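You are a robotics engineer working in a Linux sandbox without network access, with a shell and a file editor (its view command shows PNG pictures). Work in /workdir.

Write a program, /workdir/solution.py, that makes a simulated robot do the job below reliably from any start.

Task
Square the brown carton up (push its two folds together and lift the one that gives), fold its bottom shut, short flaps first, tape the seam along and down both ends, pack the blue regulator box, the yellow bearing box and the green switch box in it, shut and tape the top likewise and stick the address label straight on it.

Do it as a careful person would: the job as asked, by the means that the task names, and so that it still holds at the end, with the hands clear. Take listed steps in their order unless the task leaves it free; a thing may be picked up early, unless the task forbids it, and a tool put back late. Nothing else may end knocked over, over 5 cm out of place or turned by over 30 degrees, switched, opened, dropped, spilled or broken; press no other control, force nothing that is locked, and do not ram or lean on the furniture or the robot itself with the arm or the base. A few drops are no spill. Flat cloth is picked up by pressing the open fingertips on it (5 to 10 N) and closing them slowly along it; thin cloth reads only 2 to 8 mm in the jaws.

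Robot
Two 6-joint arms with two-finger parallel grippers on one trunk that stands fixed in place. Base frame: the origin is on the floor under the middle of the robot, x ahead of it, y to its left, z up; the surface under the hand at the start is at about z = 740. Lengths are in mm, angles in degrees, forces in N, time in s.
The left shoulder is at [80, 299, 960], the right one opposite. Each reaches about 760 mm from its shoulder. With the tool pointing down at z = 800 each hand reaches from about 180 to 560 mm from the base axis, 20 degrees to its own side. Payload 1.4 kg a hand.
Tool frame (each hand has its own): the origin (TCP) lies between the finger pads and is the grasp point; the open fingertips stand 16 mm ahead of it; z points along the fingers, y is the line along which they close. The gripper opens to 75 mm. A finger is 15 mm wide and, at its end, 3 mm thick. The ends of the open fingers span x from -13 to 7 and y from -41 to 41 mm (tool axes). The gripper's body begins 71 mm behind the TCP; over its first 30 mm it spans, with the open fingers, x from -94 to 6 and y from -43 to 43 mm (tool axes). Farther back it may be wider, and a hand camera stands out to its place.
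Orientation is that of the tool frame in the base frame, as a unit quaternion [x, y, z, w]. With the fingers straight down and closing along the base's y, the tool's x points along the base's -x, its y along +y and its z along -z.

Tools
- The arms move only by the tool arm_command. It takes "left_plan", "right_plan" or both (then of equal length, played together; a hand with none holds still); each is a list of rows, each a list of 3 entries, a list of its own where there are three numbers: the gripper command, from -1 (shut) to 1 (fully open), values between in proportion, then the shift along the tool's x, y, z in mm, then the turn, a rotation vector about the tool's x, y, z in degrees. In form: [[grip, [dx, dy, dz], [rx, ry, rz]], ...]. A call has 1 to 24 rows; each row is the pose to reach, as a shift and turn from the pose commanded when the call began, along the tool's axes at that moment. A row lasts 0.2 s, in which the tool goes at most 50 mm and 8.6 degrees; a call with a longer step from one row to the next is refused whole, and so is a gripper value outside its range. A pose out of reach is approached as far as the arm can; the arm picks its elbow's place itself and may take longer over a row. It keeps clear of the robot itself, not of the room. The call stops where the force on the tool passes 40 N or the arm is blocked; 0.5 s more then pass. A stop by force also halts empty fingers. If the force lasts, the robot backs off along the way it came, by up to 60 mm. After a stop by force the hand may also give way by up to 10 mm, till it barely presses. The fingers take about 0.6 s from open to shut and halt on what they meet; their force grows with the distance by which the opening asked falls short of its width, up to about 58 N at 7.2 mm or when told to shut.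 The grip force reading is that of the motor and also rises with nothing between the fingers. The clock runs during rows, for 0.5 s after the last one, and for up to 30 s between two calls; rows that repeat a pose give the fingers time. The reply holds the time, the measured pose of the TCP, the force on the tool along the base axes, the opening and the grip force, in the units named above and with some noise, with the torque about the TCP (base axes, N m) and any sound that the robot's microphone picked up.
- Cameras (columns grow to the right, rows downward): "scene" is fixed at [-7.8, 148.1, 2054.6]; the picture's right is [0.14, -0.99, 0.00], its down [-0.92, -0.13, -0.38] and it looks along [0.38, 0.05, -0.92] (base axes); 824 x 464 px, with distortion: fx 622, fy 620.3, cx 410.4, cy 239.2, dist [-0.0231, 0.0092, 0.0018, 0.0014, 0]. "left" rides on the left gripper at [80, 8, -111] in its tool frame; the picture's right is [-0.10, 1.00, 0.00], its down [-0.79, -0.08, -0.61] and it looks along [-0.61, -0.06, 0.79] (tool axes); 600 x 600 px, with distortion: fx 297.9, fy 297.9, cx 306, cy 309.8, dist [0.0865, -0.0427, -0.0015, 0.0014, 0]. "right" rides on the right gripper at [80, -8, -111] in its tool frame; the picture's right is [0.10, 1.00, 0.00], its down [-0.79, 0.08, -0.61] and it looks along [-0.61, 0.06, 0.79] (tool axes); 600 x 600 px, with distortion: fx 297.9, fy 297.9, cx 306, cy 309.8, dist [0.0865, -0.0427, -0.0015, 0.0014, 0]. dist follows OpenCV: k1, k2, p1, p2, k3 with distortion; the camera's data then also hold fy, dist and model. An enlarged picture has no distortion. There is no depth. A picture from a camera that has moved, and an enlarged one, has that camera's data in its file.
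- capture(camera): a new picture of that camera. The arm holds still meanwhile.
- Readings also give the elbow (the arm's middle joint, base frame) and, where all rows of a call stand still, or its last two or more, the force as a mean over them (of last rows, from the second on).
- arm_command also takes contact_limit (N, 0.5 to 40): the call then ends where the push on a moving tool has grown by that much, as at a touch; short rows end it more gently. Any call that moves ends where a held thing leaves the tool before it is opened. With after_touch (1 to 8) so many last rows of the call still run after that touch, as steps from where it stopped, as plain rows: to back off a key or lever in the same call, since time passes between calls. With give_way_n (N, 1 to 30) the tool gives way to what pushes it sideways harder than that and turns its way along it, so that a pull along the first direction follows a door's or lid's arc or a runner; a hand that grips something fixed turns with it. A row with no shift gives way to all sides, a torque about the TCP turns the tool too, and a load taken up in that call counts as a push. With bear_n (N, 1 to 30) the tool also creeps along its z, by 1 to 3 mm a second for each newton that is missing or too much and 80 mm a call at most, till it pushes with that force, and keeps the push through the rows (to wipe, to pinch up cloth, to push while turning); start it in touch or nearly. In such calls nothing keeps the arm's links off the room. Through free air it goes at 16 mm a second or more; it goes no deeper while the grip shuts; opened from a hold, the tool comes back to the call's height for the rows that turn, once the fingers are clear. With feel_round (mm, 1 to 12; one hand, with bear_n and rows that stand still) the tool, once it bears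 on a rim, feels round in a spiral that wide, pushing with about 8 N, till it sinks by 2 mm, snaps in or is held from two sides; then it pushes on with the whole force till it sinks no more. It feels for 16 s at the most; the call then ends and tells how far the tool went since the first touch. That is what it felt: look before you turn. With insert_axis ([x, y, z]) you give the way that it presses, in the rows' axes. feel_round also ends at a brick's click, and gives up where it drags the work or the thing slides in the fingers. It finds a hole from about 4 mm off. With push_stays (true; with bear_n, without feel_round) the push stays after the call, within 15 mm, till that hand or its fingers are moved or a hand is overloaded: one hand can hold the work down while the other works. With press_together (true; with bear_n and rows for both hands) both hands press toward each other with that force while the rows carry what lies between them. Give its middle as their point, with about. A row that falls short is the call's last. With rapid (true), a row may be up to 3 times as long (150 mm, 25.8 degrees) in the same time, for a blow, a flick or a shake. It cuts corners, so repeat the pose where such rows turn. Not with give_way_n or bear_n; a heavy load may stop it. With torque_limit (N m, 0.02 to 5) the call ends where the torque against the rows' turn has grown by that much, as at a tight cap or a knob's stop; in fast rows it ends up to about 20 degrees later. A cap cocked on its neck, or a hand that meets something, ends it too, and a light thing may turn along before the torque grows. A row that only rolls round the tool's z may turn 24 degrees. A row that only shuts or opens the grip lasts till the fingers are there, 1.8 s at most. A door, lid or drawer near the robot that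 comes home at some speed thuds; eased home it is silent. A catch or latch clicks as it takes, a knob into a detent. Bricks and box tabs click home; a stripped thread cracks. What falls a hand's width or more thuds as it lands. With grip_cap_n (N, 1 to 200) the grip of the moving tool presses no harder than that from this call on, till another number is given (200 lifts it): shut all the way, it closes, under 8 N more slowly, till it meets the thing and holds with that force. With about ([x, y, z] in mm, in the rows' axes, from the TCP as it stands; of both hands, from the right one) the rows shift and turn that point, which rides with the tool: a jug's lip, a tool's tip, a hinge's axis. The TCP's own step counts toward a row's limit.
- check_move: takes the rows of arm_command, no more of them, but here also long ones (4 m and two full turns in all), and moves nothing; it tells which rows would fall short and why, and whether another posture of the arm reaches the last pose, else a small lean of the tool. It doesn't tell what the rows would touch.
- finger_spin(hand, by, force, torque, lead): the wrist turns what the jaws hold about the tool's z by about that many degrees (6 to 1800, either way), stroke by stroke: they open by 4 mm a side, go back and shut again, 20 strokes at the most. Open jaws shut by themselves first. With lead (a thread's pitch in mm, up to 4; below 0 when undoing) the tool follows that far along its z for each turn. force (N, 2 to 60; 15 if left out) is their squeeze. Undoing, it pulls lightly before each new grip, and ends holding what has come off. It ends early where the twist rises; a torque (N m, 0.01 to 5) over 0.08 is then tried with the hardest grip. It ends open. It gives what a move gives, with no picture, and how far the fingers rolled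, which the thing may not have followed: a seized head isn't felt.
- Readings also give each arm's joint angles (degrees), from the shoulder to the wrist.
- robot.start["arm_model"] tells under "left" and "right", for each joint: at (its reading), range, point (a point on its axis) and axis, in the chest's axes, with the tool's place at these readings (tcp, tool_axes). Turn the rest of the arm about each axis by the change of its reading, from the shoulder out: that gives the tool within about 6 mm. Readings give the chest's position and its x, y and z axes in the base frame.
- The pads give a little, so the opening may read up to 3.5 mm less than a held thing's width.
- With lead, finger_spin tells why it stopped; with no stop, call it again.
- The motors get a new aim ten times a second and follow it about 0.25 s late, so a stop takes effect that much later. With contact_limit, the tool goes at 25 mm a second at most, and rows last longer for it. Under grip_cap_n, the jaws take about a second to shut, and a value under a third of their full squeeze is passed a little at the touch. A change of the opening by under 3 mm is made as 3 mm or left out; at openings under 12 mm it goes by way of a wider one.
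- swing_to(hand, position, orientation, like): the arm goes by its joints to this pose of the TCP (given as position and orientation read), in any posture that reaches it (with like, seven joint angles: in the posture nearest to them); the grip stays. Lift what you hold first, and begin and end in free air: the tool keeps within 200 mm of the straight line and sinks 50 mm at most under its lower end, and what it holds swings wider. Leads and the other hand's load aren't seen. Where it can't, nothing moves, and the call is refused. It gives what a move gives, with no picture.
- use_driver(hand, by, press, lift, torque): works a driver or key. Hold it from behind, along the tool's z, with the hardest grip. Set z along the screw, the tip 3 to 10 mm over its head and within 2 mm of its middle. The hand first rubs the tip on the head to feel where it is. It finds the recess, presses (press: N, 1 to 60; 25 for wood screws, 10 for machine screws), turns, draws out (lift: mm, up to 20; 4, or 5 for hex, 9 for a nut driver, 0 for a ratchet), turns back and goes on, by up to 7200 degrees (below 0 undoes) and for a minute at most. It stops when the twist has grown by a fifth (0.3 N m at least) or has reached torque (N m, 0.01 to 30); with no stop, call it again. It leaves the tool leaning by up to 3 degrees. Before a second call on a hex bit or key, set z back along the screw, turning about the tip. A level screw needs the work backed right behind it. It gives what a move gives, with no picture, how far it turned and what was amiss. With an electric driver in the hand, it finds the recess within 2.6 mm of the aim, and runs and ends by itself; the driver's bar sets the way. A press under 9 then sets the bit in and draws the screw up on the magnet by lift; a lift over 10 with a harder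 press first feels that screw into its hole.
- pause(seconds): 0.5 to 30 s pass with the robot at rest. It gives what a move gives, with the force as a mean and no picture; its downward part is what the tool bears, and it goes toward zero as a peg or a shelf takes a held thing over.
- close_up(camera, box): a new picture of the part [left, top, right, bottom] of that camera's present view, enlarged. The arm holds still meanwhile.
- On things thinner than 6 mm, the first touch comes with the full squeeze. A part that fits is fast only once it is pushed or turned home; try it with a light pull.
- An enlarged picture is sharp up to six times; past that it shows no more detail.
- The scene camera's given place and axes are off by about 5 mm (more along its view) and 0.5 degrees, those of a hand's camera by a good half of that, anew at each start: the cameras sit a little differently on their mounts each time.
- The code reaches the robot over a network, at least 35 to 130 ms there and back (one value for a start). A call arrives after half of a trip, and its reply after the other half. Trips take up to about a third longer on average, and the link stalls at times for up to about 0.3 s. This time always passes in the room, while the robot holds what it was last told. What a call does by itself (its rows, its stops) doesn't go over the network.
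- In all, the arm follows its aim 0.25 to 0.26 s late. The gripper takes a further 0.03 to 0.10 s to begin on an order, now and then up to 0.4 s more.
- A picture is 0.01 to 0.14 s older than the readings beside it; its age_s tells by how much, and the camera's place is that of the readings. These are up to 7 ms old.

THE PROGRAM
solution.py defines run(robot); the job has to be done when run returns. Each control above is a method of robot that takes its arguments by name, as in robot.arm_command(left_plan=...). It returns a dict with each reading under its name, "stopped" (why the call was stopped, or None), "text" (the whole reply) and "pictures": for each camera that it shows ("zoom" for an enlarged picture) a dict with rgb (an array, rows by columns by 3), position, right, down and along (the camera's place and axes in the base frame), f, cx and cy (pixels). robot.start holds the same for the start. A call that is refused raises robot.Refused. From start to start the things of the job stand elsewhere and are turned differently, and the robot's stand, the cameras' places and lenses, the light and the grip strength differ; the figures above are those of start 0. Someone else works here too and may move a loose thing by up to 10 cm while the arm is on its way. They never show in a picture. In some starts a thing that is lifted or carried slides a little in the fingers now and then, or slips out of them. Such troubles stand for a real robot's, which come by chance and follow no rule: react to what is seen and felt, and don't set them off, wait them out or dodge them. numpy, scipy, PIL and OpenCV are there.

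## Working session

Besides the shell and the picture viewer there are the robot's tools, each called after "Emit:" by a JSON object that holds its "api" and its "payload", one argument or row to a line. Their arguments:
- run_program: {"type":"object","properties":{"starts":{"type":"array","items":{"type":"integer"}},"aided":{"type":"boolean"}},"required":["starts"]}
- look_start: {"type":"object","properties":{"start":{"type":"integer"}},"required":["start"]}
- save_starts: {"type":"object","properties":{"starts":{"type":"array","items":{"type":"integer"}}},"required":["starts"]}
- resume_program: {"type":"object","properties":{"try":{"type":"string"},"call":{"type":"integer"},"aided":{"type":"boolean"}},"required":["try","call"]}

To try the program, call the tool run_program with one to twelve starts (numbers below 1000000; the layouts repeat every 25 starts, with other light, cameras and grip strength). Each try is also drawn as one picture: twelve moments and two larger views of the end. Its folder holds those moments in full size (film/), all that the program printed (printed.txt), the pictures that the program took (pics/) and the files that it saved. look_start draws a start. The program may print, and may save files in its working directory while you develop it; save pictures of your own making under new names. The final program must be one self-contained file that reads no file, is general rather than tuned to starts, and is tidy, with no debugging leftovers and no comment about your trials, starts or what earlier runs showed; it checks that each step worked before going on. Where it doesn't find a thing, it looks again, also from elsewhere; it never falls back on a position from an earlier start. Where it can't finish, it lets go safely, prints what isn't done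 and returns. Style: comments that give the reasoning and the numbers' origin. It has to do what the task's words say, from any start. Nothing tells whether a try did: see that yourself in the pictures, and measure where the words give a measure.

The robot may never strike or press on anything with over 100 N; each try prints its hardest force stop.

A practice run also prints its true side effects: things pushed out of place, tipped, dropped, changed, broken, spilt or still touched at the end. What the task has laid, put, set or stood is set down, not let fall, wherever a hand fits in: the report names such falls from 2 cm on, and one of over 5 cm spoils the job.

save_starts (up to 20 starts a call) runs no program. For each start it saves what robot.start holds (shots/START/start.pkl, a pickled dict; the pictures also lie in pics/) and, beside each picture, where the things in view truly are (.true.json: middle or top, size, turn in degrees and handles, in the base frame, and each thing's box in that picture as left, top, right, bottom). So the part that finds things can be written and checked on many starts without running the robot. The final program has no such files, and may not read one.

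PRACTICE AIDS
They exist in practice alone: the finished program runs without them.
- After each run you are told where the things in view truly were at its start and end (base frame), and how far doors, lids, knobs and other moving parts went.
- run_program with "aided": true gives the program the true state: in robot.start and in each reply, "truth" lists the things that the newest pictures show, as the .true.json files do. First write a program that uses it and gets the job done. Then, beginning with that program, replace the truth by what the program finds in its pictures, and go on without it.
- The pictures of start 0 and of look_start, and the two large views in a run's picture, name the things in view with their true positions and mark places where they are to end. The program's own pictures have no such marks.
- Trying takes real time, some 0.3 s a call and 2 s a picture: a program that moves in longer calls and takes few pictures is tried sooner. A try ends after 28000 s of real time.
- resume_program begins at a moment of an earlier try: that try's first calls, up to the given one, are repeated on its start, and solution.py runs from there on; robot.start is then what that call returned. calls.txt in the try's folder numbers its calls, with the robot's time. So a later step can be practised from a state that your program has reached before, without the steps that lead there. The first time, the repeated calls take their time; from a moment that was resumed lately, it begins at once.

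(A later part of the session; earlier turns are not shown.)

```bash
cd /workdir; cat src/a_geometry.py src/b_arms.py
```

```text
"""Square up a flat carton, tape its bottom, pack three boxes, tape its top and label it.

Lengths are in mm, angles in degrees and forces in N. Poses are 4 x 4 matrices in the base
frame unless a name says otherwise.

Three ideas carry the program:
  * The arms' readings are off by up to 2.5 degrees a joint, so they and the cameras are first
    calibrated on the flat carton. All plans are made in that true space.
  * The arms are soft and feel little. A force is made by commanding the pose that the joints'
    stiffness needs for it (see `pressing`), not by feedback.
  * Things are found by fitting the outline of a model to their colour in several pictures.
    Every step looks before it acts and looks again to see that it worked.
"""
import itertools

import cv2
import numpy as np
from scipy.spatial.transform import Rotation

SIDES = ("left", "right")
SIGN = {"left": 1, "right": -1}  # the side of the base's y on which an arm stands
TABLE = 740.0  # height of the table, from the robot's description
X, Y, Z = np.eye(3)


class Setback(Exception):
    """Something went other than planned; the step may look again and start over."""


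# ---------------------------------------------------------------------------- geometry

def sind(a):
    return np.sin(np.radians(a))


def cosd(a):
    return np.cos(np.radians(a))


def norm(v):
    return np.linalg.norm(v, axis=-1)


def unit(v):
    v = np.asarray(v, float)
    return v / (norm(v)[..., None] + 1e-12)


def wrap(angle, period=360):
    return (angle + period / 2) % period - period / 2


def ramp(value, zero, one):
    """A soft threshold: 0 at `zero`, 1 at `one`."""
    return np.clip((value - zero) / (one - zero), 0, 1)


def rot(axis, angle):
    """The matrix of a turn about a unit axis."""
    x, y, z = axis
    k = np.array([[0, -z, y], [z, 0, -x], [-y, x, 0]])
    return np.eye(3) + sind(angle) * k + (1 - cosd(angle)) * k @ k


def rot_by(vector):
    return rot(unit(vector), norm(vector))


def turn_of(R):
    return np.degrees(Rotation.from_matrix(R).as_rotvec())


def pose(p=(0, 0, 0), R=None):
    T = np.eye(4)
    T[:3, 3] = p
    if R is not None:
        T[:3, :3] = R
    return T


def spot(x, y, yaw=0, z=TABLE):
    """A level frame."""
    return pose((x, y, z), rot(Z, yaw))


def raised(T, height):
    return pose((0, 0, height)) @ T


def inverse(T):
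    return pose(-T[:3, :3].T @ T[:3, 3], T[:3, :3].T)


def at(T, points):
    return np.asarray(points, float) @ T[:3, :3].T + T[:3, 3]


def yaw_of(T):
    return np.degrees(np.arctan2(T[1, 0], T[0, 0]))


def axes(z, x):
    """The orientation with this z axis and its x axis as near to `x` as can be."""
    z = unit(z)
    x = unit(x - np.dot(x, z) * z)
    return np.column_stack([x, np.cross(z, x), z])


def blend(A, B, t):
    turn = turn_of(B[:3, :3] @ A[:3, :3].T)
    return pose(A[:3, 3] * (1 - t) + B[:3, 3] * t, rot_by(turn * t) @ A[:3, :3])


def gap(A, B):
    """Distance and angle between two poses."""
    return norm(A[:3, 3] - B[:3, 3]), norm(turn_of(A[:3, :3].T @ B[:3, :3]))


DOWN = axes(-Z, -X)  # fingers straight down, closing along the base's y


# ---------------------------------------------------------------------------- kinematics
# From robot.start["arm_model"]: a base turn, three parallel joints, a wrist yaw and a roll.
# The readings' third entry is no joint and is left out.

UPPER_ARM, FOREARM, WRIST_LINK = 264.0, 252.2, 74.0
ELBOW_CROOK = 13.76  # the forearm's bend: the arm is straight at this elbow reading
WRIST_TO_TCP = np.array([44.3, 0, 166.0])
# The elbow stays 15 degrees bent; any straighter, the robot may bend it the wrong way.
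LOWEST = np.array([-148, -88, ELBOW_CROOK + 15, -88, 2, -118])
HIGHEST = np.array([173, 118, 175, 88, 178, 118])
# N m per radian, from how far the joints trail under the tape gun's weight.
STIFFNESS = np.array([80, 80, 80, 10, 10, 10.0])

FINGERTIP = (-3, 0, 16)  # the middle of the fingers' ends, in the tool frame
FINGER_BACK = (7, 0, 16)  # the end of their straight side; the other side slopes away


def arm_base(side):
    return np.array([60.0, 300 * SIGN[side], 960])


def links(side, q):
    """The tool's pose, and the places of shoulder, elbow and the two wrist joints."""
    s = -SIGN[side]
    heading = rot(Z, s * q[0])
    pitch = q[1] + q[2] + q[3]
    points = [arm_base(side) + 20 * heading[:, 0]]
    for length, a in ((UPPER_ARM, q[1]), (FOREARM, q[1] + q[2] - ELBOW_CROOK), (WRIST_LINK, pitch)):
        points.append(points[-1] + length * (sind(a) * heading[:, 0] + cosd(a) * Z))
    R = heading @ rot(Y, pitch) @ rot(X, s * (q[4] - 90)) @ rot(Z, s * q[5])
    return pose(points[-1] + R @ WRIST_TO_TCP, R), np.array(points)


def tool_at(side, q):
    return links(side, q)[0]


def own_weight(side, q):
    """The torques on the three parallel joints from 8 N at elbow and wrist and 10 N in the hand."""
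    T, points = links(side, q)
    out = np.vstack([points[:3], at(T, (-44, 0, -100))]) @ unit(points[0] - arm_base(side))
    return np.triu(out - out[:3, None]) @ (0, 8, 8, 10) / 1000


def joints_for(side, T):
    """The elbow-up joint angles for a pose. Out of reach, the elbow comes out past straight."""
    s = -SIGN[side]
    wrist = at(T, -WRIST_TO_TCP) - arm_base(side)
    heading = np.degrees(np.arctan2(wrist[1], wrist[0]))
    R = rot(Z, -heading) @ T[:3, :3]
    pitch = wrap(np.degrees(np.arctan2(R[0, 2], R[2, 2])) - 150) + 150
    yaw = -np.degrees(np.arcsin(np.clip(R[1, 2], -1, 1)))
    rest = (rot(Y, pitch) @ rot(X, yaw)).T @ R
    roll = np.degrees(np.arctan2(rest[1, 0], rest[0, 0]))
    out = norm(wrist[:2]) - 20 - WRIST_LINK * sind(pitch)
    up = wrist[2] - WRIST_LINK * cosd(pitch)
    span = np.hypot(out, up)
    bend = np.arccos(np.clip((span ** 2 - UPPER_ARM ** 2 - FOREARM ** 2)
                             / (2 * UPPER_ARM * FOREARM), -1, 1))
    shoulder = np.degrees(np.arctan2(out, up)
                          - np.arctan2(FOREARM * np.sin(bend), UPPER_ARM + FOREARM * np.cos(bend)))
    elbow = np.degrees(bend) + ELBOW_CROOK
    too_far = max(0, span - UPPER_ARM - FOREARM)
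    return np.array([s * heading, shoulder, elbow - too_far / 4, pitch - shoulder - elbow,
                     90 + s * yaw, s * roll])


def margin(side, T):
    """Degrees left to the nearest joint's end at this pose; below 0 it is out of reach."""
    q = joints_for(side, T)
    return min((q - LOWEST).min(), (HIGHEST - q).min())


def with_point(place, R, point=FINGERTIP):
    """The pose of this orientation that brings a point of the tool to a place."""
    return pose(np.asarray(place, float) - R @ point, R)


def bearing(side, T, *loads):
    """The command that leaves the soft arm at T under outer loads, each (place, force)."""
    q = joints_for(side, T)
    here = tool_at(side, q)
    torque = np.zeros(6)
    for i, step in enumerate(np.eye(6) * 0.01):
        moved = tool_at(side, q + step) @ inverse(here)
        work = sum((at(moved, place) - place) @ force for place, force in loads)
        torque[i] = work / 1000 / np.radians(0.01)
    return tool_at(side, q - np.degrees(torque / STIFFNESS)) @ inverse(here) @ T


def pressing(side, T, force, point=FINGERTIP):
    """The command with which a point of the tool, held up at T, pushes with this force."""
    return bearing(side, T, (at(T, point), -np.asarray(force, float)))


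def leaned(side, T, point=FINGERTIP):
    """T tipped outward about a point of the tool, as little as it takes to come within reach."""
    outward = unit((T[:3, 3] - arm_base(side)) * (1, 1, 0))
    for lean in range(0, 61, 3):
        tipped = with_point(at(T, point), rot(np.cross(outward, Z), lean) @ T[:3, :3], point)
        if margin(side, tipped) > 5:
            return tipped
    return T


def hand_balls(opening):
    """Balls (x, y, z, radius) that cover the gripper, in the tool frame."""
    half = opening / 2
    return np.array([ball for s in (1, -1) for ball in (
        (-3, s * (half + 2), 7, 12), (-9, s * (half + 5), -15, 19), (-22, s * (half + 8), -43, 30),
        (-18, s * 28, -80, 30), (-68, s * 25, -78, 30))] + [(-44, 0, -118, 36)])


CAMERA_BALLS = np.array([(80, 0, -125, 22), (50, 0, -135, 13), (20, 0, -140, 15)])


def moved_balls(T, balls):
    return np.c_[at(T, balls[:, :3]), balls[:, 3]]


def arm_balls(side, q):
    """Balls that cover an arm from the shoulder to the wrist."""
    shoulder, elbow, pitch_joint, yaw_joint = links(side, q)[1]
    centres = np.vstack([np.linspace(shoulder, elbow, 5), np.linspace(elbow, pitch_joint, 6)[1:],
                         yaw_joint])
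    return np.c_[centres, [55] * 5 + [45] * 4 + [50, 48]]


def clearance(balls, blocks, others):
    """The least room between balls and the table, blocks (pose, half sizes) and other balls."""
    room = [balls[:, 2] - TABLE, (norm(balls[:, None, :3] - others[:, :3]) - others[:, 3]).min(1)]
    for T, half in blocks:
        beyond = np.abs(at(inverse(T), balls[:, :3])) - half
        room.append(norm(np.maximum(beyond, 0)) + np.minimum(beyond.max(1), 0))
    return (np.min(room, axis=0) - balls[:, 3]).min()


# ---------------------------------------------------------------------------- moving the arms

def other(side):
    return SIDES[side == "left"]


def both(make):
    """A pose or a list of poses for each hand, as the arguments of a move."""
    return {side: make(side) for side in SIDES}


HAND_CAMERA = np.array([80, 0, -111])  # in the tool frame
SIGHT = rot(Y, -16) @ Z  # the middle of its free view: 22 degrees above the fingertips


def looking(eye, target, roll=0):
    """The tool's pose with its camera at `eye`; at roll 0 the fingers are beyond the target."""
    R = axes(np.subtract(target, eye), -Z) @ rot(Z, roll) @ rot(Y, 16)
    return with_point(eye, R, HAND_CAMERA)


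def viewpoint(side, target, swing=0):
    """A pose in reach from which the hand's camera looks down on a place."""
    back = rot(Z, swing) @ unit((arm_base(side) - target) * (1, 1, 0))
    poses = [looking(target + back * distance + 290 * Z, target, roll)
             for distance in range(100, 400, 40) for roll in (0, 30, -30)]
    return next((T for T in poses if margin(side, T) > 8), REST[side])


# Beside the work, out of the scene camera's way and with the whole carton in the hands' view.
REST = both(lambda side: looking((230, 390 * SIGN[side], 1050), (425, 0, 850), 15 * SIGN[side]))


class Arms:
    """Moves the hands to true poses, keeping count of what the robot was last told."""

    ROW = 0.2  # s a row lasts

    def __init__(self, robot, calibration):
        self.robot, self.calibration = robot, calibration
        self.reading = robot.start
        self.aim = both(self.read)  # commands are relative to the last one, so it has to be known
        self.adrift = set(SIDES)  # hands whose aim is known only to within the joints' friction
        self.jaws = both(self.opening)
        self.carried = both(lambda side: np.zeros((0, 4)))  # balls round a held thing
        self.blocks = {}  # what stands in the way, by name
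        self.moves = 0  # tells whether anything may have changed since a look

    def call(self, name, **arguments):
        try:
            reply = getattr(self.robot, name)(**arguments)
        except self.robot.Refused as refusal:
            raise Setback(f"the robot refused: {refusal}")
        if "left_position" in reply:
            self.reading = reply
        return reply

    def read(self, side):
        turn = Rotation.from_quat(self.reading[side + "_orientation"]).as_matrix()
        return pose(self.reading[side + "_position"], turn)

    def read_joints(self, side):
        return np.delete(self.reading[side + "_joint angles"], 2)

    def opening(self, side):
        return self.reading[side + "_opening"]

    def heard(self, sound):
        """Whether the microphone picked this up during the last call."""
        return any(line.startswith("heard") and sound in line for line in self.reading["text"].split("\n"))

    def true_joints(self, side):
        q = self.read_joints(side)
        return q + self.calibration.offsets(side, q)

    def where(self, side):
        """Where the tool truly is."""
        return self.calibration.correction(side, self.read_joints(side)) @ self.read(side)

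    def goal(self, side):
        """Where the tool would truly be if nothing held it back."""
        return self.calibration.correction(side, joints_for(side, self.aim[side])) @ self.aim[side]

    def command(self, side, T):
        """What the robot has to be told for a true pose; cut back to the joints' ranges."""
        q = joints_for(side, T)
        q[2] = max(q[2], ELBOW_CROOK)
        q -= self.calibration.offsets(side, q)
        # Shoulder and wrist make up for the elbow, so that the tool merely falls short.
        q += max(LOWEST[2] - q[2], 0) * np.array([0, -0.5, 1, -0.5, 0, 0])
        return tool_at(side, np.clip(q, LOWEST, HIGHEST))

    def balls(self, side, q):
        on_tool = np.vstack([hand_balls(self.jaws[side]), CAMERA_BALLS, self.carried[side]])
        return np.vstack([moved_balls(tool_at(side, q), on_tool), arm_balls(side, q)])

    def move(self, speed=150, turn=35, jaws=None, wait=0, **ways):
        """Go straight through the poses given for each hand, both keeping step.

        `jaws` gives openings by hand, `wait` the seconds to stay at the end. A stop is a Setback.
        """
        ways = {side: [self.command(side, T) for T in np.reshape(way, (-1, 4, 4))]
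                for side, way in ways.items()}
        rows = {side: [self.aim[side]] for side in ways}
        for i in range(max(map(len, ways.values()))):
            legs = {side: (rows[side][-1], way[min(i, len(way) - 1)]) for side, way in ways.items()}
            seconds = max(max(np.divide(gap(*leg), (speed, turn))) for leg in legs.values())
            # Near full reach a short way is a wide turn of the joints, which trail unevenly.
            swing = max(np.abs(joints_for(side, A) - joints_for(side, B)).max() for side, (A, B) in legs.items())
            count = int(max(seconds, swing / 45) / self.ROW) + 1
            for side, leg in legs.items():
                rows[side] += [blend(*leg, (k + 1) / count) for k in range(count)]
        self.jaws.update(jaws or {})
        self.play({side: path[1:] + path[-1:] * round(wait / self.ROW)
                   for side, path in rows.items()})

    def play(self, rows, **options):
        """Send commands row by row, in calls of the 24 rows that the robot takes at most."""
        for first in range(0, max(map(len, rows.values())), 24):
            plans = {}
            for side, path in rows.items():
                steps = [inverse(self.aim[side]) @ T for T in path[first:first + 24]]
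                grip = float(np.clip(self.jaws[side] / 37.5 - 1, -1, 1))
                plans[side + "_plan"] = [[grip, T[:3, 3].round(2).tolist(),
                                          turn_of(T[:3, :3]).round(3).tolist()] for T in steps]
            reply = self.call("arm_command", **plans, **options)
            self.moves += 1
            for side, path in rows.items():
                # After a stop the robot takes the measured pose as its command.
                self.aim[side] = self.read(side) if reply["stopped"] else path[first:first + 24][-1]
            if "out of reach" in reply["text"]:
                self.adrift |= set(rows)
            if reply["stopped"]:
                self.adrift = set(SIDES)  # a hand that only held still may be stopped as well
                raise Setback(f"the arm stopped: {reply['stopped']}")

    def fingers(self, side, opening, force=None):
        """Set the jaws and give them the second they take; returns the opening reached."""
        self.jaws[side] = opening
        self.play({side: [self.aim[side]] * 5}, **({"grip_cap_n": force} if force else {}))
        return self.opening(side)

    def settle(self, side, T, **options):
        """Go to T and make up for what friction left of the way (8 mm with a level hand).

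        Once they move again the joints slip a little farther than told, so three quarters will do.
        """
        self.move(**{side: T}, **options)
        short = T[:3, 3] - self.where(side)[:3, 3]
        if norm(short) > 25:
            raise Setback(f"something is in the {side} hand's way")
        if norm(short) > 2:
            self.move(**{side: pose(0.75 * short) @ T}, **options)

    def route(self, side, T, others):
        """Joint angles on a short way to T that keeps 20 mm clear, or comes nearest to that."""
        def detours(end):
            return [], [raised(end, 70)], [pose((-30, 60 * SIGN[side], 130)) @ end]

        start = self.goal(side)
        blocks = list(self.blocks.values())
        least, best = np.inf, None
        for vias in itertools.product(detours(start), ([], [REST[side]]), detours(T)):
            stops = [start, *(leaned(side, V) for V in sum(vias, [])), T]
            stops = np.clip([joints_for(side, stop) for stop in stops], LOWEST, HIGHEST)
            way = [q for a, b in zip(stops, stops[1:])
                   for q in np.linspace(a, b, int(np.abs(b - a).max() / 4) + 2)[1:]]
            cost = 30 * len(way)
            for q in way:
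                if cost < least:
                    cost += max(20 - clearance(self.balls(side, q), blocks, others), 0) ** 2
            if cost < least:
                least, best = cost, way
        return best

    def travel(self, jaws=None, **goals):
        """Take the hands through free air, by their joints and round what is in the way."""
        self.jaws.update(jaws or {})
        ways = {}
        for side, T in goals.items():
            mate = other(side)
            there = joints_for(mate, goals[mate]) if mate in goals else self.true_joints(mate)
            ways[side] = [tool_at(side, q) for q in self.route(side, T, self.balls(mate, there))]
        self.move(speed=230, turn=42, **ways)
        for side in self.adrift & set(goals):
            # swing_to is the one absolute command, so it makes the aim known again.
            aim = self.aim[side]
            self.call("swing_to", hand=side, position=aim[:3, 3].tolist(),
                      orientation=Rotation.from_matrix(aim[:3, :3]).as_quat().tolist(),
                      like=list(self.reading[side + "_joint angles"]))
            self.adrift.remove(side)

    def rest(self, *sides):
        sides = [side for side in sides or SIDES
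                 if side in self.adrift or max(gap(self.goal(side), REST[side])) > 15]
        if sides:
            self.travel(**{side: REST[side] for side in sides})
```

```bash
cd /workdir; cat src/d_things.py src/e_job.py src/g_run.py; cat dev/overlay.py
```

```text
# ---------------------------------------------------------------------------- the things

def rectangle(x0, x1, y0, y1, z0, z1=None):
    """A face that is level along x and goes from height z0 at y0 to z1 at y1."""
    z1 = z0 if z1 is None else z1
    return [(x0, y0, z0), (x1, y0, z0), (x1, y1, z1), (x0, y1, z1)]


def cuboid(centre, size):
    square = np.array(rectangle(-1, 1, -1, 1, 1))
    sides = [np.roll(square * (1, 1, s), k, axis=1) for k in range(3) for s in (1, -1)]
    return np.array(sides) * size / 2 + centre


def face_points(faces, shares=(0.15, 0.5, 0.85)):
    weights = [((1 - u) * (1 - v), u * (1 - v), u * v, (1 - u) * v) for u in shares for v in shares]
    return (np.array(weights) @ faces).reshape(-1, 3)


# The middles of both arms' reach and of the left one's, round which things are first sought.
AHEAD, LEFT = (480, 0, 0), (480, 380, 0)


class Thing:
    """A rigid thing on a level surface. `values` holds its x, y and yaw as last seen."""

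    spacing = 8  # mm between the points on its outline
    spread = (40, 40, 20)  # how far its values may be from a guess
    enough, plenty = 0.5, 0.7  # shares of the outline that have to agree, and that end a search

    def __init__(self, name, colour, local, height, values):
        self.name, self.colour, self.local, self.height = name, colour, np.array(local), height
        self.values = np.array(values, float)

    @property
    def frame(self):
        return spot(*self.values[:3], self.height)

    def faces(self, values):
        return at(spot(*values[:3], self.height), self.local)

    def probes(self, values):
        """Points with weights: above 0 where the colour should show, below where it should not."""
        points = face_points(self.faces(values))
        return points, np.ones(len(points))

    def block(self):
        """A box round the thing, as its pose and half sizes."""
        corners = at(inverse(self.frame), self.faces(self.values)).reshape(-1, 3)
        low, high = corners.min(0), corners.max(0)
        return self.frame @ pose((low + high) / 2), (high - low) / 2


class Box(Thing):
    spacing = 6
    enough, plenty = 0.5, 0.65  # the stickers leave little colour at the ends

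    def __init__(self, name, size):
        self.size, self.width, self.opening = np.array(size), size[1], size[1] + 20
        self.balls = np.array([(0, 0, 0, norm(self.size) / 2)])
        super().__init__(name, name.split()[0], cuboid(0, self.size), TABLE + size[2] / 2, LEFT)

    def probes(self, values):
        points = face_points(self.faces(values), (0.08, 0.92))
        return points, np.ones(len(points))


class Gun(Thing):
    """The tape gun on its side: x to its nose, z up. Its red hub and handle are what is sought."""

    ROLLER = np.array([141.5, -50.5, 0])  # the pressing roller's middle; its radius is 12
    WEIGHT, MASS_CENTRE = 4.7, (20, 0, 0)
    width = 20  # of the handle
    balls = np.array([(-135, -17, 0, 22), (-95, -17, 0, 22), (-55, -17, 0, 22), (39, 9.5, 0, 60),
                      (105, -25, 0, 30), (138, -45, 0, 30)])

    def __init__(self):
        rim = [(39 + 36 * cosd(a), 9.5 + 36 * sind(a), 24) for a in np.arange(0, 390, 15)]
        hub = [[(39, 9.5, 24), *rim[i:i + 3]] for i in range(0, 24, 2)]
        handle = cuboid((-87, -17, 0), np.array([131, 20, 34]))
        super().__init__("tape gun", "red", [*hub, *handle], TABLE + 29, AHEAD)

    def probes(self, values):
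        # Without the places beside the handle and round the hub, any big red thing would do.
        red = face_points(self.local, (0.3, 0.7))
        beside = [(x, y, 0) for x in range(-150, -20, 12) for y in (-42, 8)]
        beside += [(39 + 50 * cosd(a), 9.5 + 50 * sind(a), 24) for a in range(0, 360, 12)]
        weights = np.r_[np.ones(len(red)), -np.ones(len(beside))]
        return at(spot(*values[:3], self.height), np.vstack([red, beside])), weights

    def block(self):
        return self.frame, np.array([154, 63, 29])


class Label(Thing):
    """The label, x along it. On its dark feeder, the end toward -x stands out by 30 mm."""

    LENGTH, FEEDER = 114, 75  # the feeder's height
    width, balls = 0, np.array([(0, 0, -15, 45), (40, 0, -30, 40)])  # it droops from the jaws
    enough, plenty = 0.4, 0.55  # the free end does not stand out from the table

    def __init__(self, values=AHEAD, height=TABLE + FEEDER):
        super().__init__("label", "pale", [rectangle(-57, 57, -38, 38, 0)], height, values)

    def probes(self, values):
        ring = [(x, y, 0) for x in range(-20, 71, 18) for y in (-48, 48)]
        ring += [(70, y, 0) for y in range(-36, 37, 18)]
        inside = face_points(self.local, (0.04, 0.35, 0.65, 0.96))
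        signs = np.r_[np.ones(len(inside)), -np.ones(len(ring))]
        return at(spot(*values[:3], self.height), np.vstack([inside, ring])), signs

    def block(self):
        return self.frame @ pose((14, 0, -37)), np.array([72, 60, 38])


# The carton, measured in the pictures: its creases run round 240 x 170, the board is 3 thick, the
# long walls are 102 high and the end walls 94, and all flaps are 85 long.
LONG, WIDE, FLAP = 240, 170, 85
HALF_LENGTH, HALF_WIDTH, HALF_HEIGHT = 123.5, 88, 52.5  # outside, when shut
FLAPS = ("near", "far", "left", "right")


class FlatCarton(Thing):
    """The flat carton. Its frame lies under the middle of the lower long wall, x along the tube.

    That wall ends at the left fold (y = 120); the right fold is at y = -290.
    """

    spacing = 12
    enough, plenty = 0.6, 0.8

    def __init__(self, values=AHEAD):
        faces = [rectangle(-51, 51, -290, -50, 13), rectangle(-47, 47, -50, 120, 13, 7.5)]
        for s in (1, -1):
            faces += [rectangle(51 * s, 136 * s, -287, -53, 13),
                      rectangle(47 * s, 132 * s, -47, 117, 13, 7.5),
                      rectangle(51 * s, 136 * s, -47, 117, 3)]
        super().__init__("carton", "board", faces, TABLE, values)

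    def probes(self, values):
        x, y = np.mgrid[-150:151:30, -310:141:30]
        points = np.dstack([x, y, np.full(x.shape, 10)]).reshape(-1, 3)
        inside = (abs(points[:, 0]) < 136) & (abs(points[:, 1] + 85) < 205)
        return at(spot(*values[:3]), points), np.where(inside, 1, -1)


class Carton(Thing):
    """The opened carton. Values: x, y, yaw, the angle of its corners and those of four flaps.

    Standing, its frame lies on the upper flaps as they will be when shut, y along the seam, and
    the flaps are the upper ones. Lying, it is that of the flat carton, and they are those toward
    the robot. Flap angles count from upright (0) to shut (90).
    """

    spacing = 12
    enough, plenty = 0.55, 0.75

    def __init__(self, values, lying=False, other_end=0, taped=False):
        self.name, self.colour, self.values = "carton", "board", np.array(values, float)
        self.lying, self.other_end, self.taped = lying, other_end, taped
        self.height = TABLE if lying else TABLE + HALF_HEIGHT + (HALF_HEIGHT if other_end else 136)
        # Tape makes it rigid; without it the corners are soft.
        corners = 1 if taped or other_end else 30 if lying else 8
        self.spread = (40, 40, 20, corners) + ((1, 1, 1, 1) if taped else (20, 20, 6, 6))

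    def but(self, place=None, **flaps):
        """The same carton at another x, y and yaw, or with other flap angles."""
        angles = [flaps.get(flap, self.angle(flap)) for flap in FLAPS]
        values = [*(self.values[:3] if place is None else place), self.values[3], *angles]
        return Carton(values, self.lying, self.other_end, self.taped)

    def angle(self, flap):
        return self.values[4 + FLAPS.index(flap)]

    @staticmethod
    def walls(corner):
        """Each wall's middle, the way in from it, and its half width and half height."""
        across = np.array([sind(corner), -cosd(corner), 0])
        inward = np.cross(across, Z)
        return {"near": (-across * WIDE / 2, X, LONG / 2, 51), "far": (across * WIDE / 2, -X, LONG / 2, 51),
                "left": (Y * LONG / 2, inward, WIDE / 2, 47),
                "right": (-Y * LONG / 2, -inward, WIDE / 2, 47)}

    def tube(self, values):
        """The pose of the tube's middle; z points to the working end."""
        if self.lying:
            middle = (0, -WIDE / 2 * cosd(values[3]), 3 + WIDE / 2 * sind(values[3]))
            return spot(*values[:3]) @ pose(middle, rot(Y, -90))
        return spot(*values[:3], self.height - HALF_HEIGHT)

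    def faces(self, values):
        faces = []
        for (middle, inward, half, high), angle in zip(self.walls(values[3]).values(), values[4:]):
            side = np.cross(inward, Z)
            outer, edge = middle - 2.5 * inward, (half + 2) * side
            faces.append([outer + u * edge + v * high * Z for u, v in ((-1, -1), (1, -1), (1, 1), (-1, 1))])
            for up, a in ((Z, angle), (-Z, self.other_end)):
                crease, edge = middle - 1.5 * inward + high * up, (half - 2) * side
                flap = FLAP * (sind(a) * inward + cosd(a) * up)
                faces.append([crease - edge, crease + edge, crease + edge + flap, crease - edge + flap])
        return at(self.tube(values), faces)

    def crease(self, flap):
        """The middle of an upper flap's crease, and the level way in from it."""
        middle, inward, _, high = self.walls(self.values[3])[flap]
        tube = self.tube(self.values)
        return at(tube, middle - 1.5 * inward + high * Z), tube[:3, :3] @ inward


# ---------------------------------------------------------------------------- looking, and starting over

class Unfinished(Exception):
    """A step has failed too often for the job to go on."""


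class Job:
    """What is known about the things, with the means to look at them and to repeat a step."""

    def __init__(self, robot):
        self.arms = Arms(robot, Calibration())
        self.scene = View("scene", robot.start["pictures"]["scene"], self.arms)
        self.carton, self.gun, self.label = FlatCarton(), Gun(), Label()
        self.gun_home, self.edge = None, None
        self.boxes = [Box("blue regulator box", (75, 55, 40)), Box("yellow bearing box", (52, 52, 30)),
                      Box("green switch box", (70, 40, 34))]
        self.held = both(lambda side: None)  # a thing, and the tool's pose in that thing's frame
        self.expected = []  # what the carton may have become since the last look
        self.seen, self.seen_after = [], None  # the last pictures; the move before the last look
        self.leftmost = 0
        self.fence(arm_base("left")[1] + 250)

    def do(self, step, *arguments):
        """Call a step till it returns True. It does so only when it sees its aim reached."""
        for _ in range(7):
            try:
                if step(self, *arguments):
                    return
            except Setback as setback:
                print(f"{step.__name__}: {setback}")
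                self.recover()
        raise Unfinished(step.__name__)

    def on_table(self, x, y, room):
        """This x, or the greater one at which a place is `room` inside the table's near edge."""
        return x + max(room - at(inverse(self.edge), (x, y, TABLE))[0], 0) / self.edge[0, 0]

    def before_feeder(self, x):
        """This x, or the lesser one at which the carton can be turned without meeting the label."""
        return min(x, self.label.values[0] - 235)

    def fence(self, y):
        """Widen the work area to the left. Beyond it, things may stand as high as the open carton."""
        self.leftmost = max(self.leftmost, y)
        self.arms.blocks["beyond"] = spot(500, self.leftmost + 300), np.array([500, 300, 170])

    def picture(self, camera):
        return View(camera, self.arms.call("capture", camera=camera)["pictures"][camera], self.arms)

    def views(self, thing, radius=100):
        """Pictures from each camera that faces the thing's surroundings; the far one enlarges."""
        T, half = thing.block()
        pixels = self.scene.project(at(T, cuboid(0, 2 * (half + (radius, radius, 0))).reshape(-1, 3)))
        size = self.scene.rgb.shape[1::-1]
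        box = np.clip([np.fmin.reduce(pixels), np.fmax.reduce(pixels)], 0, size)
        views = []
        if (box[1] - box[0]).min() > 40:
            reply = self.arms.call("close_up", camera="scene", box=box.astype(int).ravel().tolist())
            views.append(View("scene", reply["pictures"]["zoom"], self.arms))
        for side in SIDES:
            hand = self.arms.where(side)
            ray = at(inverse(hand), T[:3, 3]) - HAND_CAMERA
            # Under a load the wrist bends by degrees that the readings do not show.
            free = not self.held[side] and gap(hand, self.arms.goal(side))[0] < 25
            if free and unit(ray) @ SIGHT > cosd(40) and norm(ray) < 750:
                views.append(self.picture(side))
        for view in views if thing.name != "carton" else ():
            view.hide_behind(*self.arms.blocks["carton"], T[2, 3] + half[2] + 10)
        self.seen = views
        return views

    def sight(self, *things, radius=130, turn=40):
        """Which of these is seen with the hands where they are, now with its values; or None."""
        views = self.views(things[0], radius)
        if not views:
            return None
        support, values, thing = locate(things, views, radius, turn)
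        if support < thing.enough:
            return None
        thing.values = values
        self.arms.blocks[thing.name] = thing.block()
        return thing

    def find(self, *things, radius=130, turn=40):
        """Like `sight`, but if need be a free hand goes to look: there, nearer, farther and aside."""
        centre = things[0].block()[0][:3, 3]
        free = [side for side in SIDES if not self.held[side]]
        side = max(free, key=lambda side: SIGN[side] * centre[1])
        thing = self.sight(*things, radius=radius, turn=turn)
        for shift, swing in ((0, 0), (-120, 0), (120, 0), (0, 40), (0, -40)):
            if thing is None:
                self.arms.travel(**{side: viewpoint(side, centre + shift * X, swing)})
                thing = self.sight(*things, radius=radius + 60, turn=turn)
        if thing is None:
            raise Setback(f"the {things[0].name} is not to be seen")
        return thing

    def expect(self, *cartons):
        """Say what an action will make of the carton. The next look tells whether it did."""
        self.expected = list(cartons)
        self.arms.blocks["expected"] = cartons[0].block()

    def look(self):
        """The carton, as seen with the hands out of the way."""
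        self.arms.rest()
        if self.seen_after != self.arms.moves:
            self.carton = self.find(*self.expected, self.carton)
            self.expected, self.seen_after = [], self.arms.moves
            self.arms.blocks.pop("expected", None)
        return self.carton

    def confirm(self, thing):
        """A glance just before the touch, since a thing may be moved while the arm is on its way."""
        before = thing.values
        if self.sight(thing) and norm(thing.values[:2] - before[:2]) > 15:
            raise Setback(f"the {thing.name} has been moved")
        thing.values = before

    def take(self, side, thing, grasp):
        self.held[side] = thing, grasp
        self.arms.carried[side] = moved_balls(inverse(grasp), thing.balls)
        self.arms.blocks.pop(thing.name, None)

    def let_go(self, side, opening):
        """Open the jaws; what they held is taken to lie where the hand has brought it."""
        thing, grasp = self.held[side]
        T = self.arms.where(side) @ inverse(grasp)
        thing.values = np.array([*T[:2, 3], yaw_of(T)])
        self.held[side], self.arms.carried[side] = None, np.zeros((0, 4))
        self.arms.blocks[thing.name] = thing.block()
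        self.arms.fingers(side, opening)

    def back_off(self, side):
        """Take one hand out of whatever it touches, along its fingers and then upward."""
        arms = self.arms
        if self.held[side] and arms.opening(side) < self.held[side][0].width / 2:
            print(f"the {self.held[side][0].name} has slipped out of the fingers")
            self.let_go(side, 45)
        if not self.held[side] and 1 < arms.opening(side) < 20:
            arms.fingers(side, 25)
        T = arms.where(side)
        if max(gap(T, REST[side])) > 30:
            T = T if self.held[side] else T @ pose((0, 0, -30))
            arms.move(speed=80, **{side: [T, leaned(side, raised(T, 70))]})

    def recover(self):
        """Get the hands clear and empty after a setback, as far as that can be done."""
        for action, side in itertools.product((Job.back_off, put_away), SIDES[::-1]):
            for _ in range(2):
                try:
                    action(self, side)
                    break
                except Setback as setback:
                    print(f"while getting the {side} hand free: {setback}")


# ---------------------------------------------------------------------------- the job

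def plan(job):
    """The parts of the job in their order, each with its steps and their arguments."""
    blue, yellow, green = job.boxes
    shut = [(fold_short_flaps,), (fold_long_flap, "near"), (fold_long_flap, "far")]
    return {
        "square the carton up": [(find_carton,), (calibrate,), (find_tools,), (move_gun, GUN_PARK),
                                 (drag_flat,), (calibrate,), (open_up,), (square_up,)],
        "fold its bottom shut": [(stand_up,), *shut],
        "tape its bottom": [(tape,)],
        # The short flaps have to swing in between the boxes' ends, so all stand in the middle,
        # the yellow one on the blue. The bottom's two layers are 6 mm thick.
        "pack the boxes": [(tumble,), (find_boxes,), (pack, blue, -32, 7),
                           (pack, yellow, -35, 46), (pack, green, 35, 5)],
        "fold its top shut": shut,
        "tape its top": [(tape,)],
        "stick the label on": [(place, *LABELLING_PLACE), (peel_label,), (stick_label,)],
        "put the tape gun back": [(return_gun,)],
    }


def return_gun(job):
    return job.gun_home is None or move_gun(job, job.gun_home)


def run(robot):
    job = Job(robot)
    parts = plan(job)
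    try:
        for part in list(parts):
            for step in parts[part]:
                job.do(*step)
            del parts[part]
        job.arms.rest()
    except (Unfinished, Setback) as reason:
        print(f"Stopped at {reason}. Not done: {', '.join(parts) or 'nothing'}.")
        job.recover()


# ======================================================================= DEV OVERLAY
import pickle, glob, os, re, time, traceback, builtins
np.set_printoptions(precision=1, suppress=True, linewidth=200)
class D: n=0; log=None; T={}; cur=set(); index=0; job=None; marks={}; depth=0; t=0; stop=None; start=None
def P(*a): builtins.print(*a, file=D.log)
def print(*a):
    builtins.print(*a)
    if D.log: P('  ##', *a)
def freeze(o):
    if type(o).__name__ in ('Job','Arms','Calibration','View','Box','Gun','Label','FlatCarton','Carton'):
        if id(o) in freeze.seen: return ('ref', id(o))
        freeze.seen.add(id(o))
        d={k:v for k,v in o.__dict__.items() if k not in ('robot','maps')}
        if 'rgb' in d: d['rgb']=cv2.imencode('.png',d['rgb'],[cv2.IMWRITE_PNG_COMPRESSION,1])[1].tobytes()
        if 'reading' in d: d['reading']={k:v for k,v in d['reading'].items() if k!='pictures'}
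        return ('obj', id(o), type(o).__name__, {k:freeze(v) for k,v in d.items()})
    if isinstance(o,dict): return ('dict',{k:freeze(v) for k,v in o.items()})
    if isinstance(o,(list,tuple)): return (type(o).__name__,[freeze(v) for v in o])
    return ('raw',o)
def thaw(f,seen):
    if f[0]=='ref': return seen[f[1]]
    if f[0]=='obj':
        o=seen[f[1]]=object.__new__(globals()[f[2]]); o.__dict__.update({k:thaw(v,seen) for k,v in f[3].items()})
        if f[2]=='Calibration' and len(o.values)==30:
            c=Calibration(); c.made=bool(o.values.any()); c.values=np.r_[o.values,0,0,0]; c.certainty[:30,:30]=o.certainty; c.grey=o.grey; o.__dict__=c.__dict__
        if f[2]=='View': o.__dict__.setdefault('hidden',o.__dict__.get('behind_arms')); o.maps={}; o.rgb=cv2.imdecode(np.frombuffer(o.rgb,np.uint8),1)
        return o
    if f[0]=='dict': return {k:thaw(v,seen) for k,v in f[1].items()}
    if f[0] in('list','tuple'): return getattr(builtins,f[0])(thaw(v,seen) for v in f[1])
    return f[1]
def dump(o,fn): freeze.seen=set(); pickle.dump(freeze(o),open(fn,'wb'))
def load(fn): return thaw(pickle.load(open(fn,'rb')),{})
def draw(view,model,values,col=(0,0,255),im=None):
    im=view.rgb[...,::-1].copy() if im is None else im
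    f=model.faces(values); a,b,sh=edge_points(f,5); on,_=outline(f,a,b,sh,view.place()[:3,3],view.focal[0]); c=f.reshape(-1,3)
    if on.any():
      for p in view.project((c[a]*(1-sh)+c[b]*sh)[on]):
        if np.isfinite(p).all(): cv2.circle(im,tuple(np.round(p*4).astype(int)),5,col,-1,cv2.LINE_AA,2)
    return im
def strip(ims,h=400): return np.hstack([cv2.resize(i,(int(i.shape[1]*h/i.shape[0]),h),interpolation=cv2.INTER_AREA) for i in ims])
def carton_truth():
    c={k.replace('brown carton ',''):v for k,v in D.T.items() if k in D.cur and 'carton' in k}; out=''
    if 'brown carton' in c and 'back wall' in c:
        a,b=np.array(c['brown carton']['centre']),np.array(c['back wall']['centre']); out+=f"mid{(a+b)/2} "
    elif 'left wall' in c and 'right wall' in c:
        a,b=np.array(c['left wall']['centre']),np.array(c['right wall']['centre']); out+=f"mid{(a+b)/2} "
    if 'brown carton' in c: t=c['brown carton']; out+=f"front{t['centre']} tilt{t['tilt']} yaw{t['yaw']:.0f} "
    if 'inside' in c: t=c['inside']; out+=f"in{t['top']} {(t['yaw']+180)%180-90:.0f} "
    return out+' '.join(f"{''.join(w[0] for w in k.split())}={t['now']:.0f}" for k,t in sorted(c.items(),key=lambda kt:kt[0].split()[::-1]) if 'now' in t and (abs(t['now'])>1.5))
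def truth_of(name):
    if name=='carton': return carton_truth()
    k={'label':'address label','tape gun':'red tape gun'}.get(name,name); t=D.T.get(k)
    return f"{t['centre']} yaw{t['yaw']:.0f} tilt{t['tilt']}{'' if k in D.cur else ' (old)'}" if t else ''
_call=Arms.call
def call(self,name,**kw):
    try: r=_call(self,name,**kw)
    except Setback: D.n+=1; raise
    D.n+=1; D.t=r.get('t',D.t)
    if name in('arm_command','swing_to'): D.cur=set()
    for t in r.get('truth') or []: D.T[t['name']]=t; name in('capture','close_up') and D.cur.add(t['name'])
    extra=[l for l in r['text'].split('\n') if l.strip() and not re.match(r'(left|right)_|t:|chest|stops so far|(left|right) joints allow',l)]
    if extra and name in('arm_command','swing_to'): P('     !!',D.n,' / '.join(extra)[:300])
    return r
Arms.call=call
_play=Arms.play
def play(self,rows,**kw):
    import sys
    f=sys._getframe(1)
    while f.f_code.co_name in('move','travel','settle','fingers','rest','lift'): f=f.f_back
    try: _play(self,rows,**kw)
    finally:
        P(f'    {D.n} {f.f_code.co_name}:{f.f_lineno}',' | '.join(f"{k[0]} tip{at(self.where(k),FINGERTIP).round()} e{(self.read(k)[:3,3]-rows[k][-1][:3,3]).round()} r{turn_of(self.read(k)[:3,:3]@rows[k][-1][:3,:3].T).round()} F{np.round(self.reading[k+'_ft_force'])} o{self.opening(k)}" for k in rows).replace('. ',' ').replace('.]',']'))
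        if D.job and isinstance((D.job.held['right'] or [0])[0],Gun) and f.f_code.co_name=='run_gun': P('         roller',f.f_locals['roller']()); (abs(f.f_locals['roller']()[2]+20)<5 and f.f_locals['roller']()[1]<-100 and 'height' not in f.f_locals or abs(f.f_locals['roller']()[1]-100)<12) and spy_gun(self,f.f_locals['S'])
Arms.play=play
def spy_gun(arms,S):
    keep=arms.reading; r=arms.call('capture',camera='scene'); arms.reading=keep; T={t['name']:t for t in r.get('truth') or []}
    if 'red tape gun' in T and ('brown carton inside' in D.T):
        g,c=T['red tape gun'],T.get('brown carton inside') or D.T['brown carton inside']; K=spot(*c['top'][:2],(c['yaw']+180)%180-90,S[2,3])
        P('         roller GUN true',at(inverse(K),np.array(g['centre'])),'yaw',round(g['yaw']-90-yaw_of(K)),'read',at(inverse(S),(arms.where("right") @ inverse(TAPING_GRASP))[:3,3]),'' if 'brown carton inside' in T else 'old')
_command=Arms.command
def command(self,side,T):
    m=margin(side,T)
    if m<-1: P('     margin',side,round(m),T[:3,3],joints_for(side,T))
    return _command(self,side,T)
Arms.command=command
_locate=locate
def locate(models,views,radius,turn):
    t=time.process_time()
    dump(dict(models=list(models),views=views,radius=radius,turn=turn,truth={k:D.T[k] for k in D.cur}),f'v{D.n:04d}.pkl')
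    s,v,m=_locate(models,views,radius,turn)
    P(f'  see {D.n} {type(m).__name__}{"(lying)" if getattr(m,"lying",0) else ""}#{list(models).index(m)} {"".join(w.camera[0] for w in views)} s={s:.2f} {v} ({time.process_time()-t:.1f}s) TRUE {truth_of(m.name)}')
    cv2.imwrite(f'v{D.n:04d}.jpg',strip([draw(w,m,v) for w in views]))
    return s,v,m
_fit=fit
def fit(model,guess,views,*a,**k):
    if k.get('calibrate'): dump(dict(model=model,views=views),f'cal{D.n:04d}.pkl')
    s,v=_fit(model,guess,views,*a,**k)
    if k.get('calibrate'):
        c=views[0].calibration.values; P(f'  calibrated s={s:.2f} {v}',c[:6],c[6:18],c[18:30],c[30:]*100)
    return s,v
_table_edge=table_edge
def table_edge(v):
    r=_table_edge(v); P('  edge',r[:2,3],yaw_of(r)); return r
_tape_seen=tape_seen
def tape_seen(job):
    r=_tape_seen(job); P('  tape',r); return r
_box_grasp=box_grasp
def box_grasp(job,box,place):
    g,t=_box_grasp(job,box,place); P('  grasp',box.name[0],box.values,'none' if g is None else f"t{t} c{np.degrees(np.arcsin(g[2,1])):.0f}",'fence',round(job.leftmost)); return g,t
_picture=Job.picture
def picture(self,camera):
    import sys
    v=_picture(self,camera); f=sys._getframe(1)
    if f.f_code.co_name=='pack':
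        box=f.f_locals['box']; top=v.project(at(raised(box.frame,f.f_locals['floor']),face_points(box.local[:1]))); im=v.rgb[...,::-1].copy()
        [cv2.circle(im,tuple(p.astype(int)),2,(0,0,255),-1) for p in top if np.isfinite(p).all()]; cv2.imwrite(f'in{D.n:04d}.jpg',im)
        c=D.T.get('brown carton inside'); t=D.T.get(box.name)
        P('  packed board',np.nan_to_num(sample(v.map('board'),top)[:,0]).mean().round(2),'off',round(f.f_locals['off'],1),'TRUE',at(inverse(spot(*c['top'][:2],(c['yaw']+180)%180-90)),t['centre']) if c and t else '')
    return v
Job.picture=picture
def mark(job,name):
    job.arms.call('pause',seconds=.5); r=job.arms.reading
    dump(dict(job=job,index=D.index,n=D.n,T=D.T),f'mark{D.n:04d}.pkl')
    D.marks[D.n]=(r['t'],np.r_[r['left_position'],r['right_position']]); pickle.dump(D.marks,open('marks.pkl','wb'))
    P(f'STEP {D.n} t={r["t"]:.0f} [{D.index}] {name}')
class Stop(Exception): pass
def do(self,step,*arguments):
    for k in range(7):
        if D.last!=(self.arms.moves,D.index) : mark(self,f"{step.__name__} {[a for a in arguments if isinstance(a,(int,float,str))] or ''} #{k}"); D.last=(self.arms.moves,D.index)
        try:
            if step(self,*arguments): return
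        except Setback as setback:
            print(f"{step.__name__}: {setback}")
            if OPT.get('strict'): raise Stop
            self.recover()
    raise Unfinished(step.__name__)
Job.do=do; D.last=None
OPT={}
def run(robot):
    D.log=open('log.txt','w',buffering=1); D.start=int(re.search(r'start(\d+)',os.getcwd()).group(1)) if re.search(r'start(\d+)',os.getcwd()) else -1
    if robot.start['t']==0: job=Job(robot); first=0
    else:
        r=robot.start; key=np.r_[r['left_position'],r['right_position']]
        c=[(f,n) for f in sorted(glob.glob('/workdir/runs/*/marks.pkl')) for n,(t,p) in pickle.load(open(f,'rb')).items() if abs(t-r['t'])<.3 and norm(p-key)<2]
        f,n=c[-1]; st=load(f.replace('marks.pkl',f'mark{n:04d}.pkl')); job=st['job']; job.arms.robot=robot; job.arms.reading=r; first=st['index']; D.n=st['n']; D.T=st['T']; P('resumed',f,n)
        first=OPT.get('first',first)
    D.job=job; steps=[s for part in plan(job).values() for s in part]
    try:
        for D.index in range(first,len(steps)):
            if D.index>=OPT.get('until',99): mark(job,'END'); return
            job.do(*steps[D.index])
        job.arms.rest(); P('ALL DONE',D.t); job.views(job.carton)
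    except Stop: P('STOPPED'); job.views(job.carton); cv2.imwrite('stop.jpg',strip([w.rgb[...,::-1] for w in job.seen]))
    except (Unfinished,Setback) as e: print('UNFINISHED',e); job.recover()
    except Exception: P(traceback.format_exc()); raise
```

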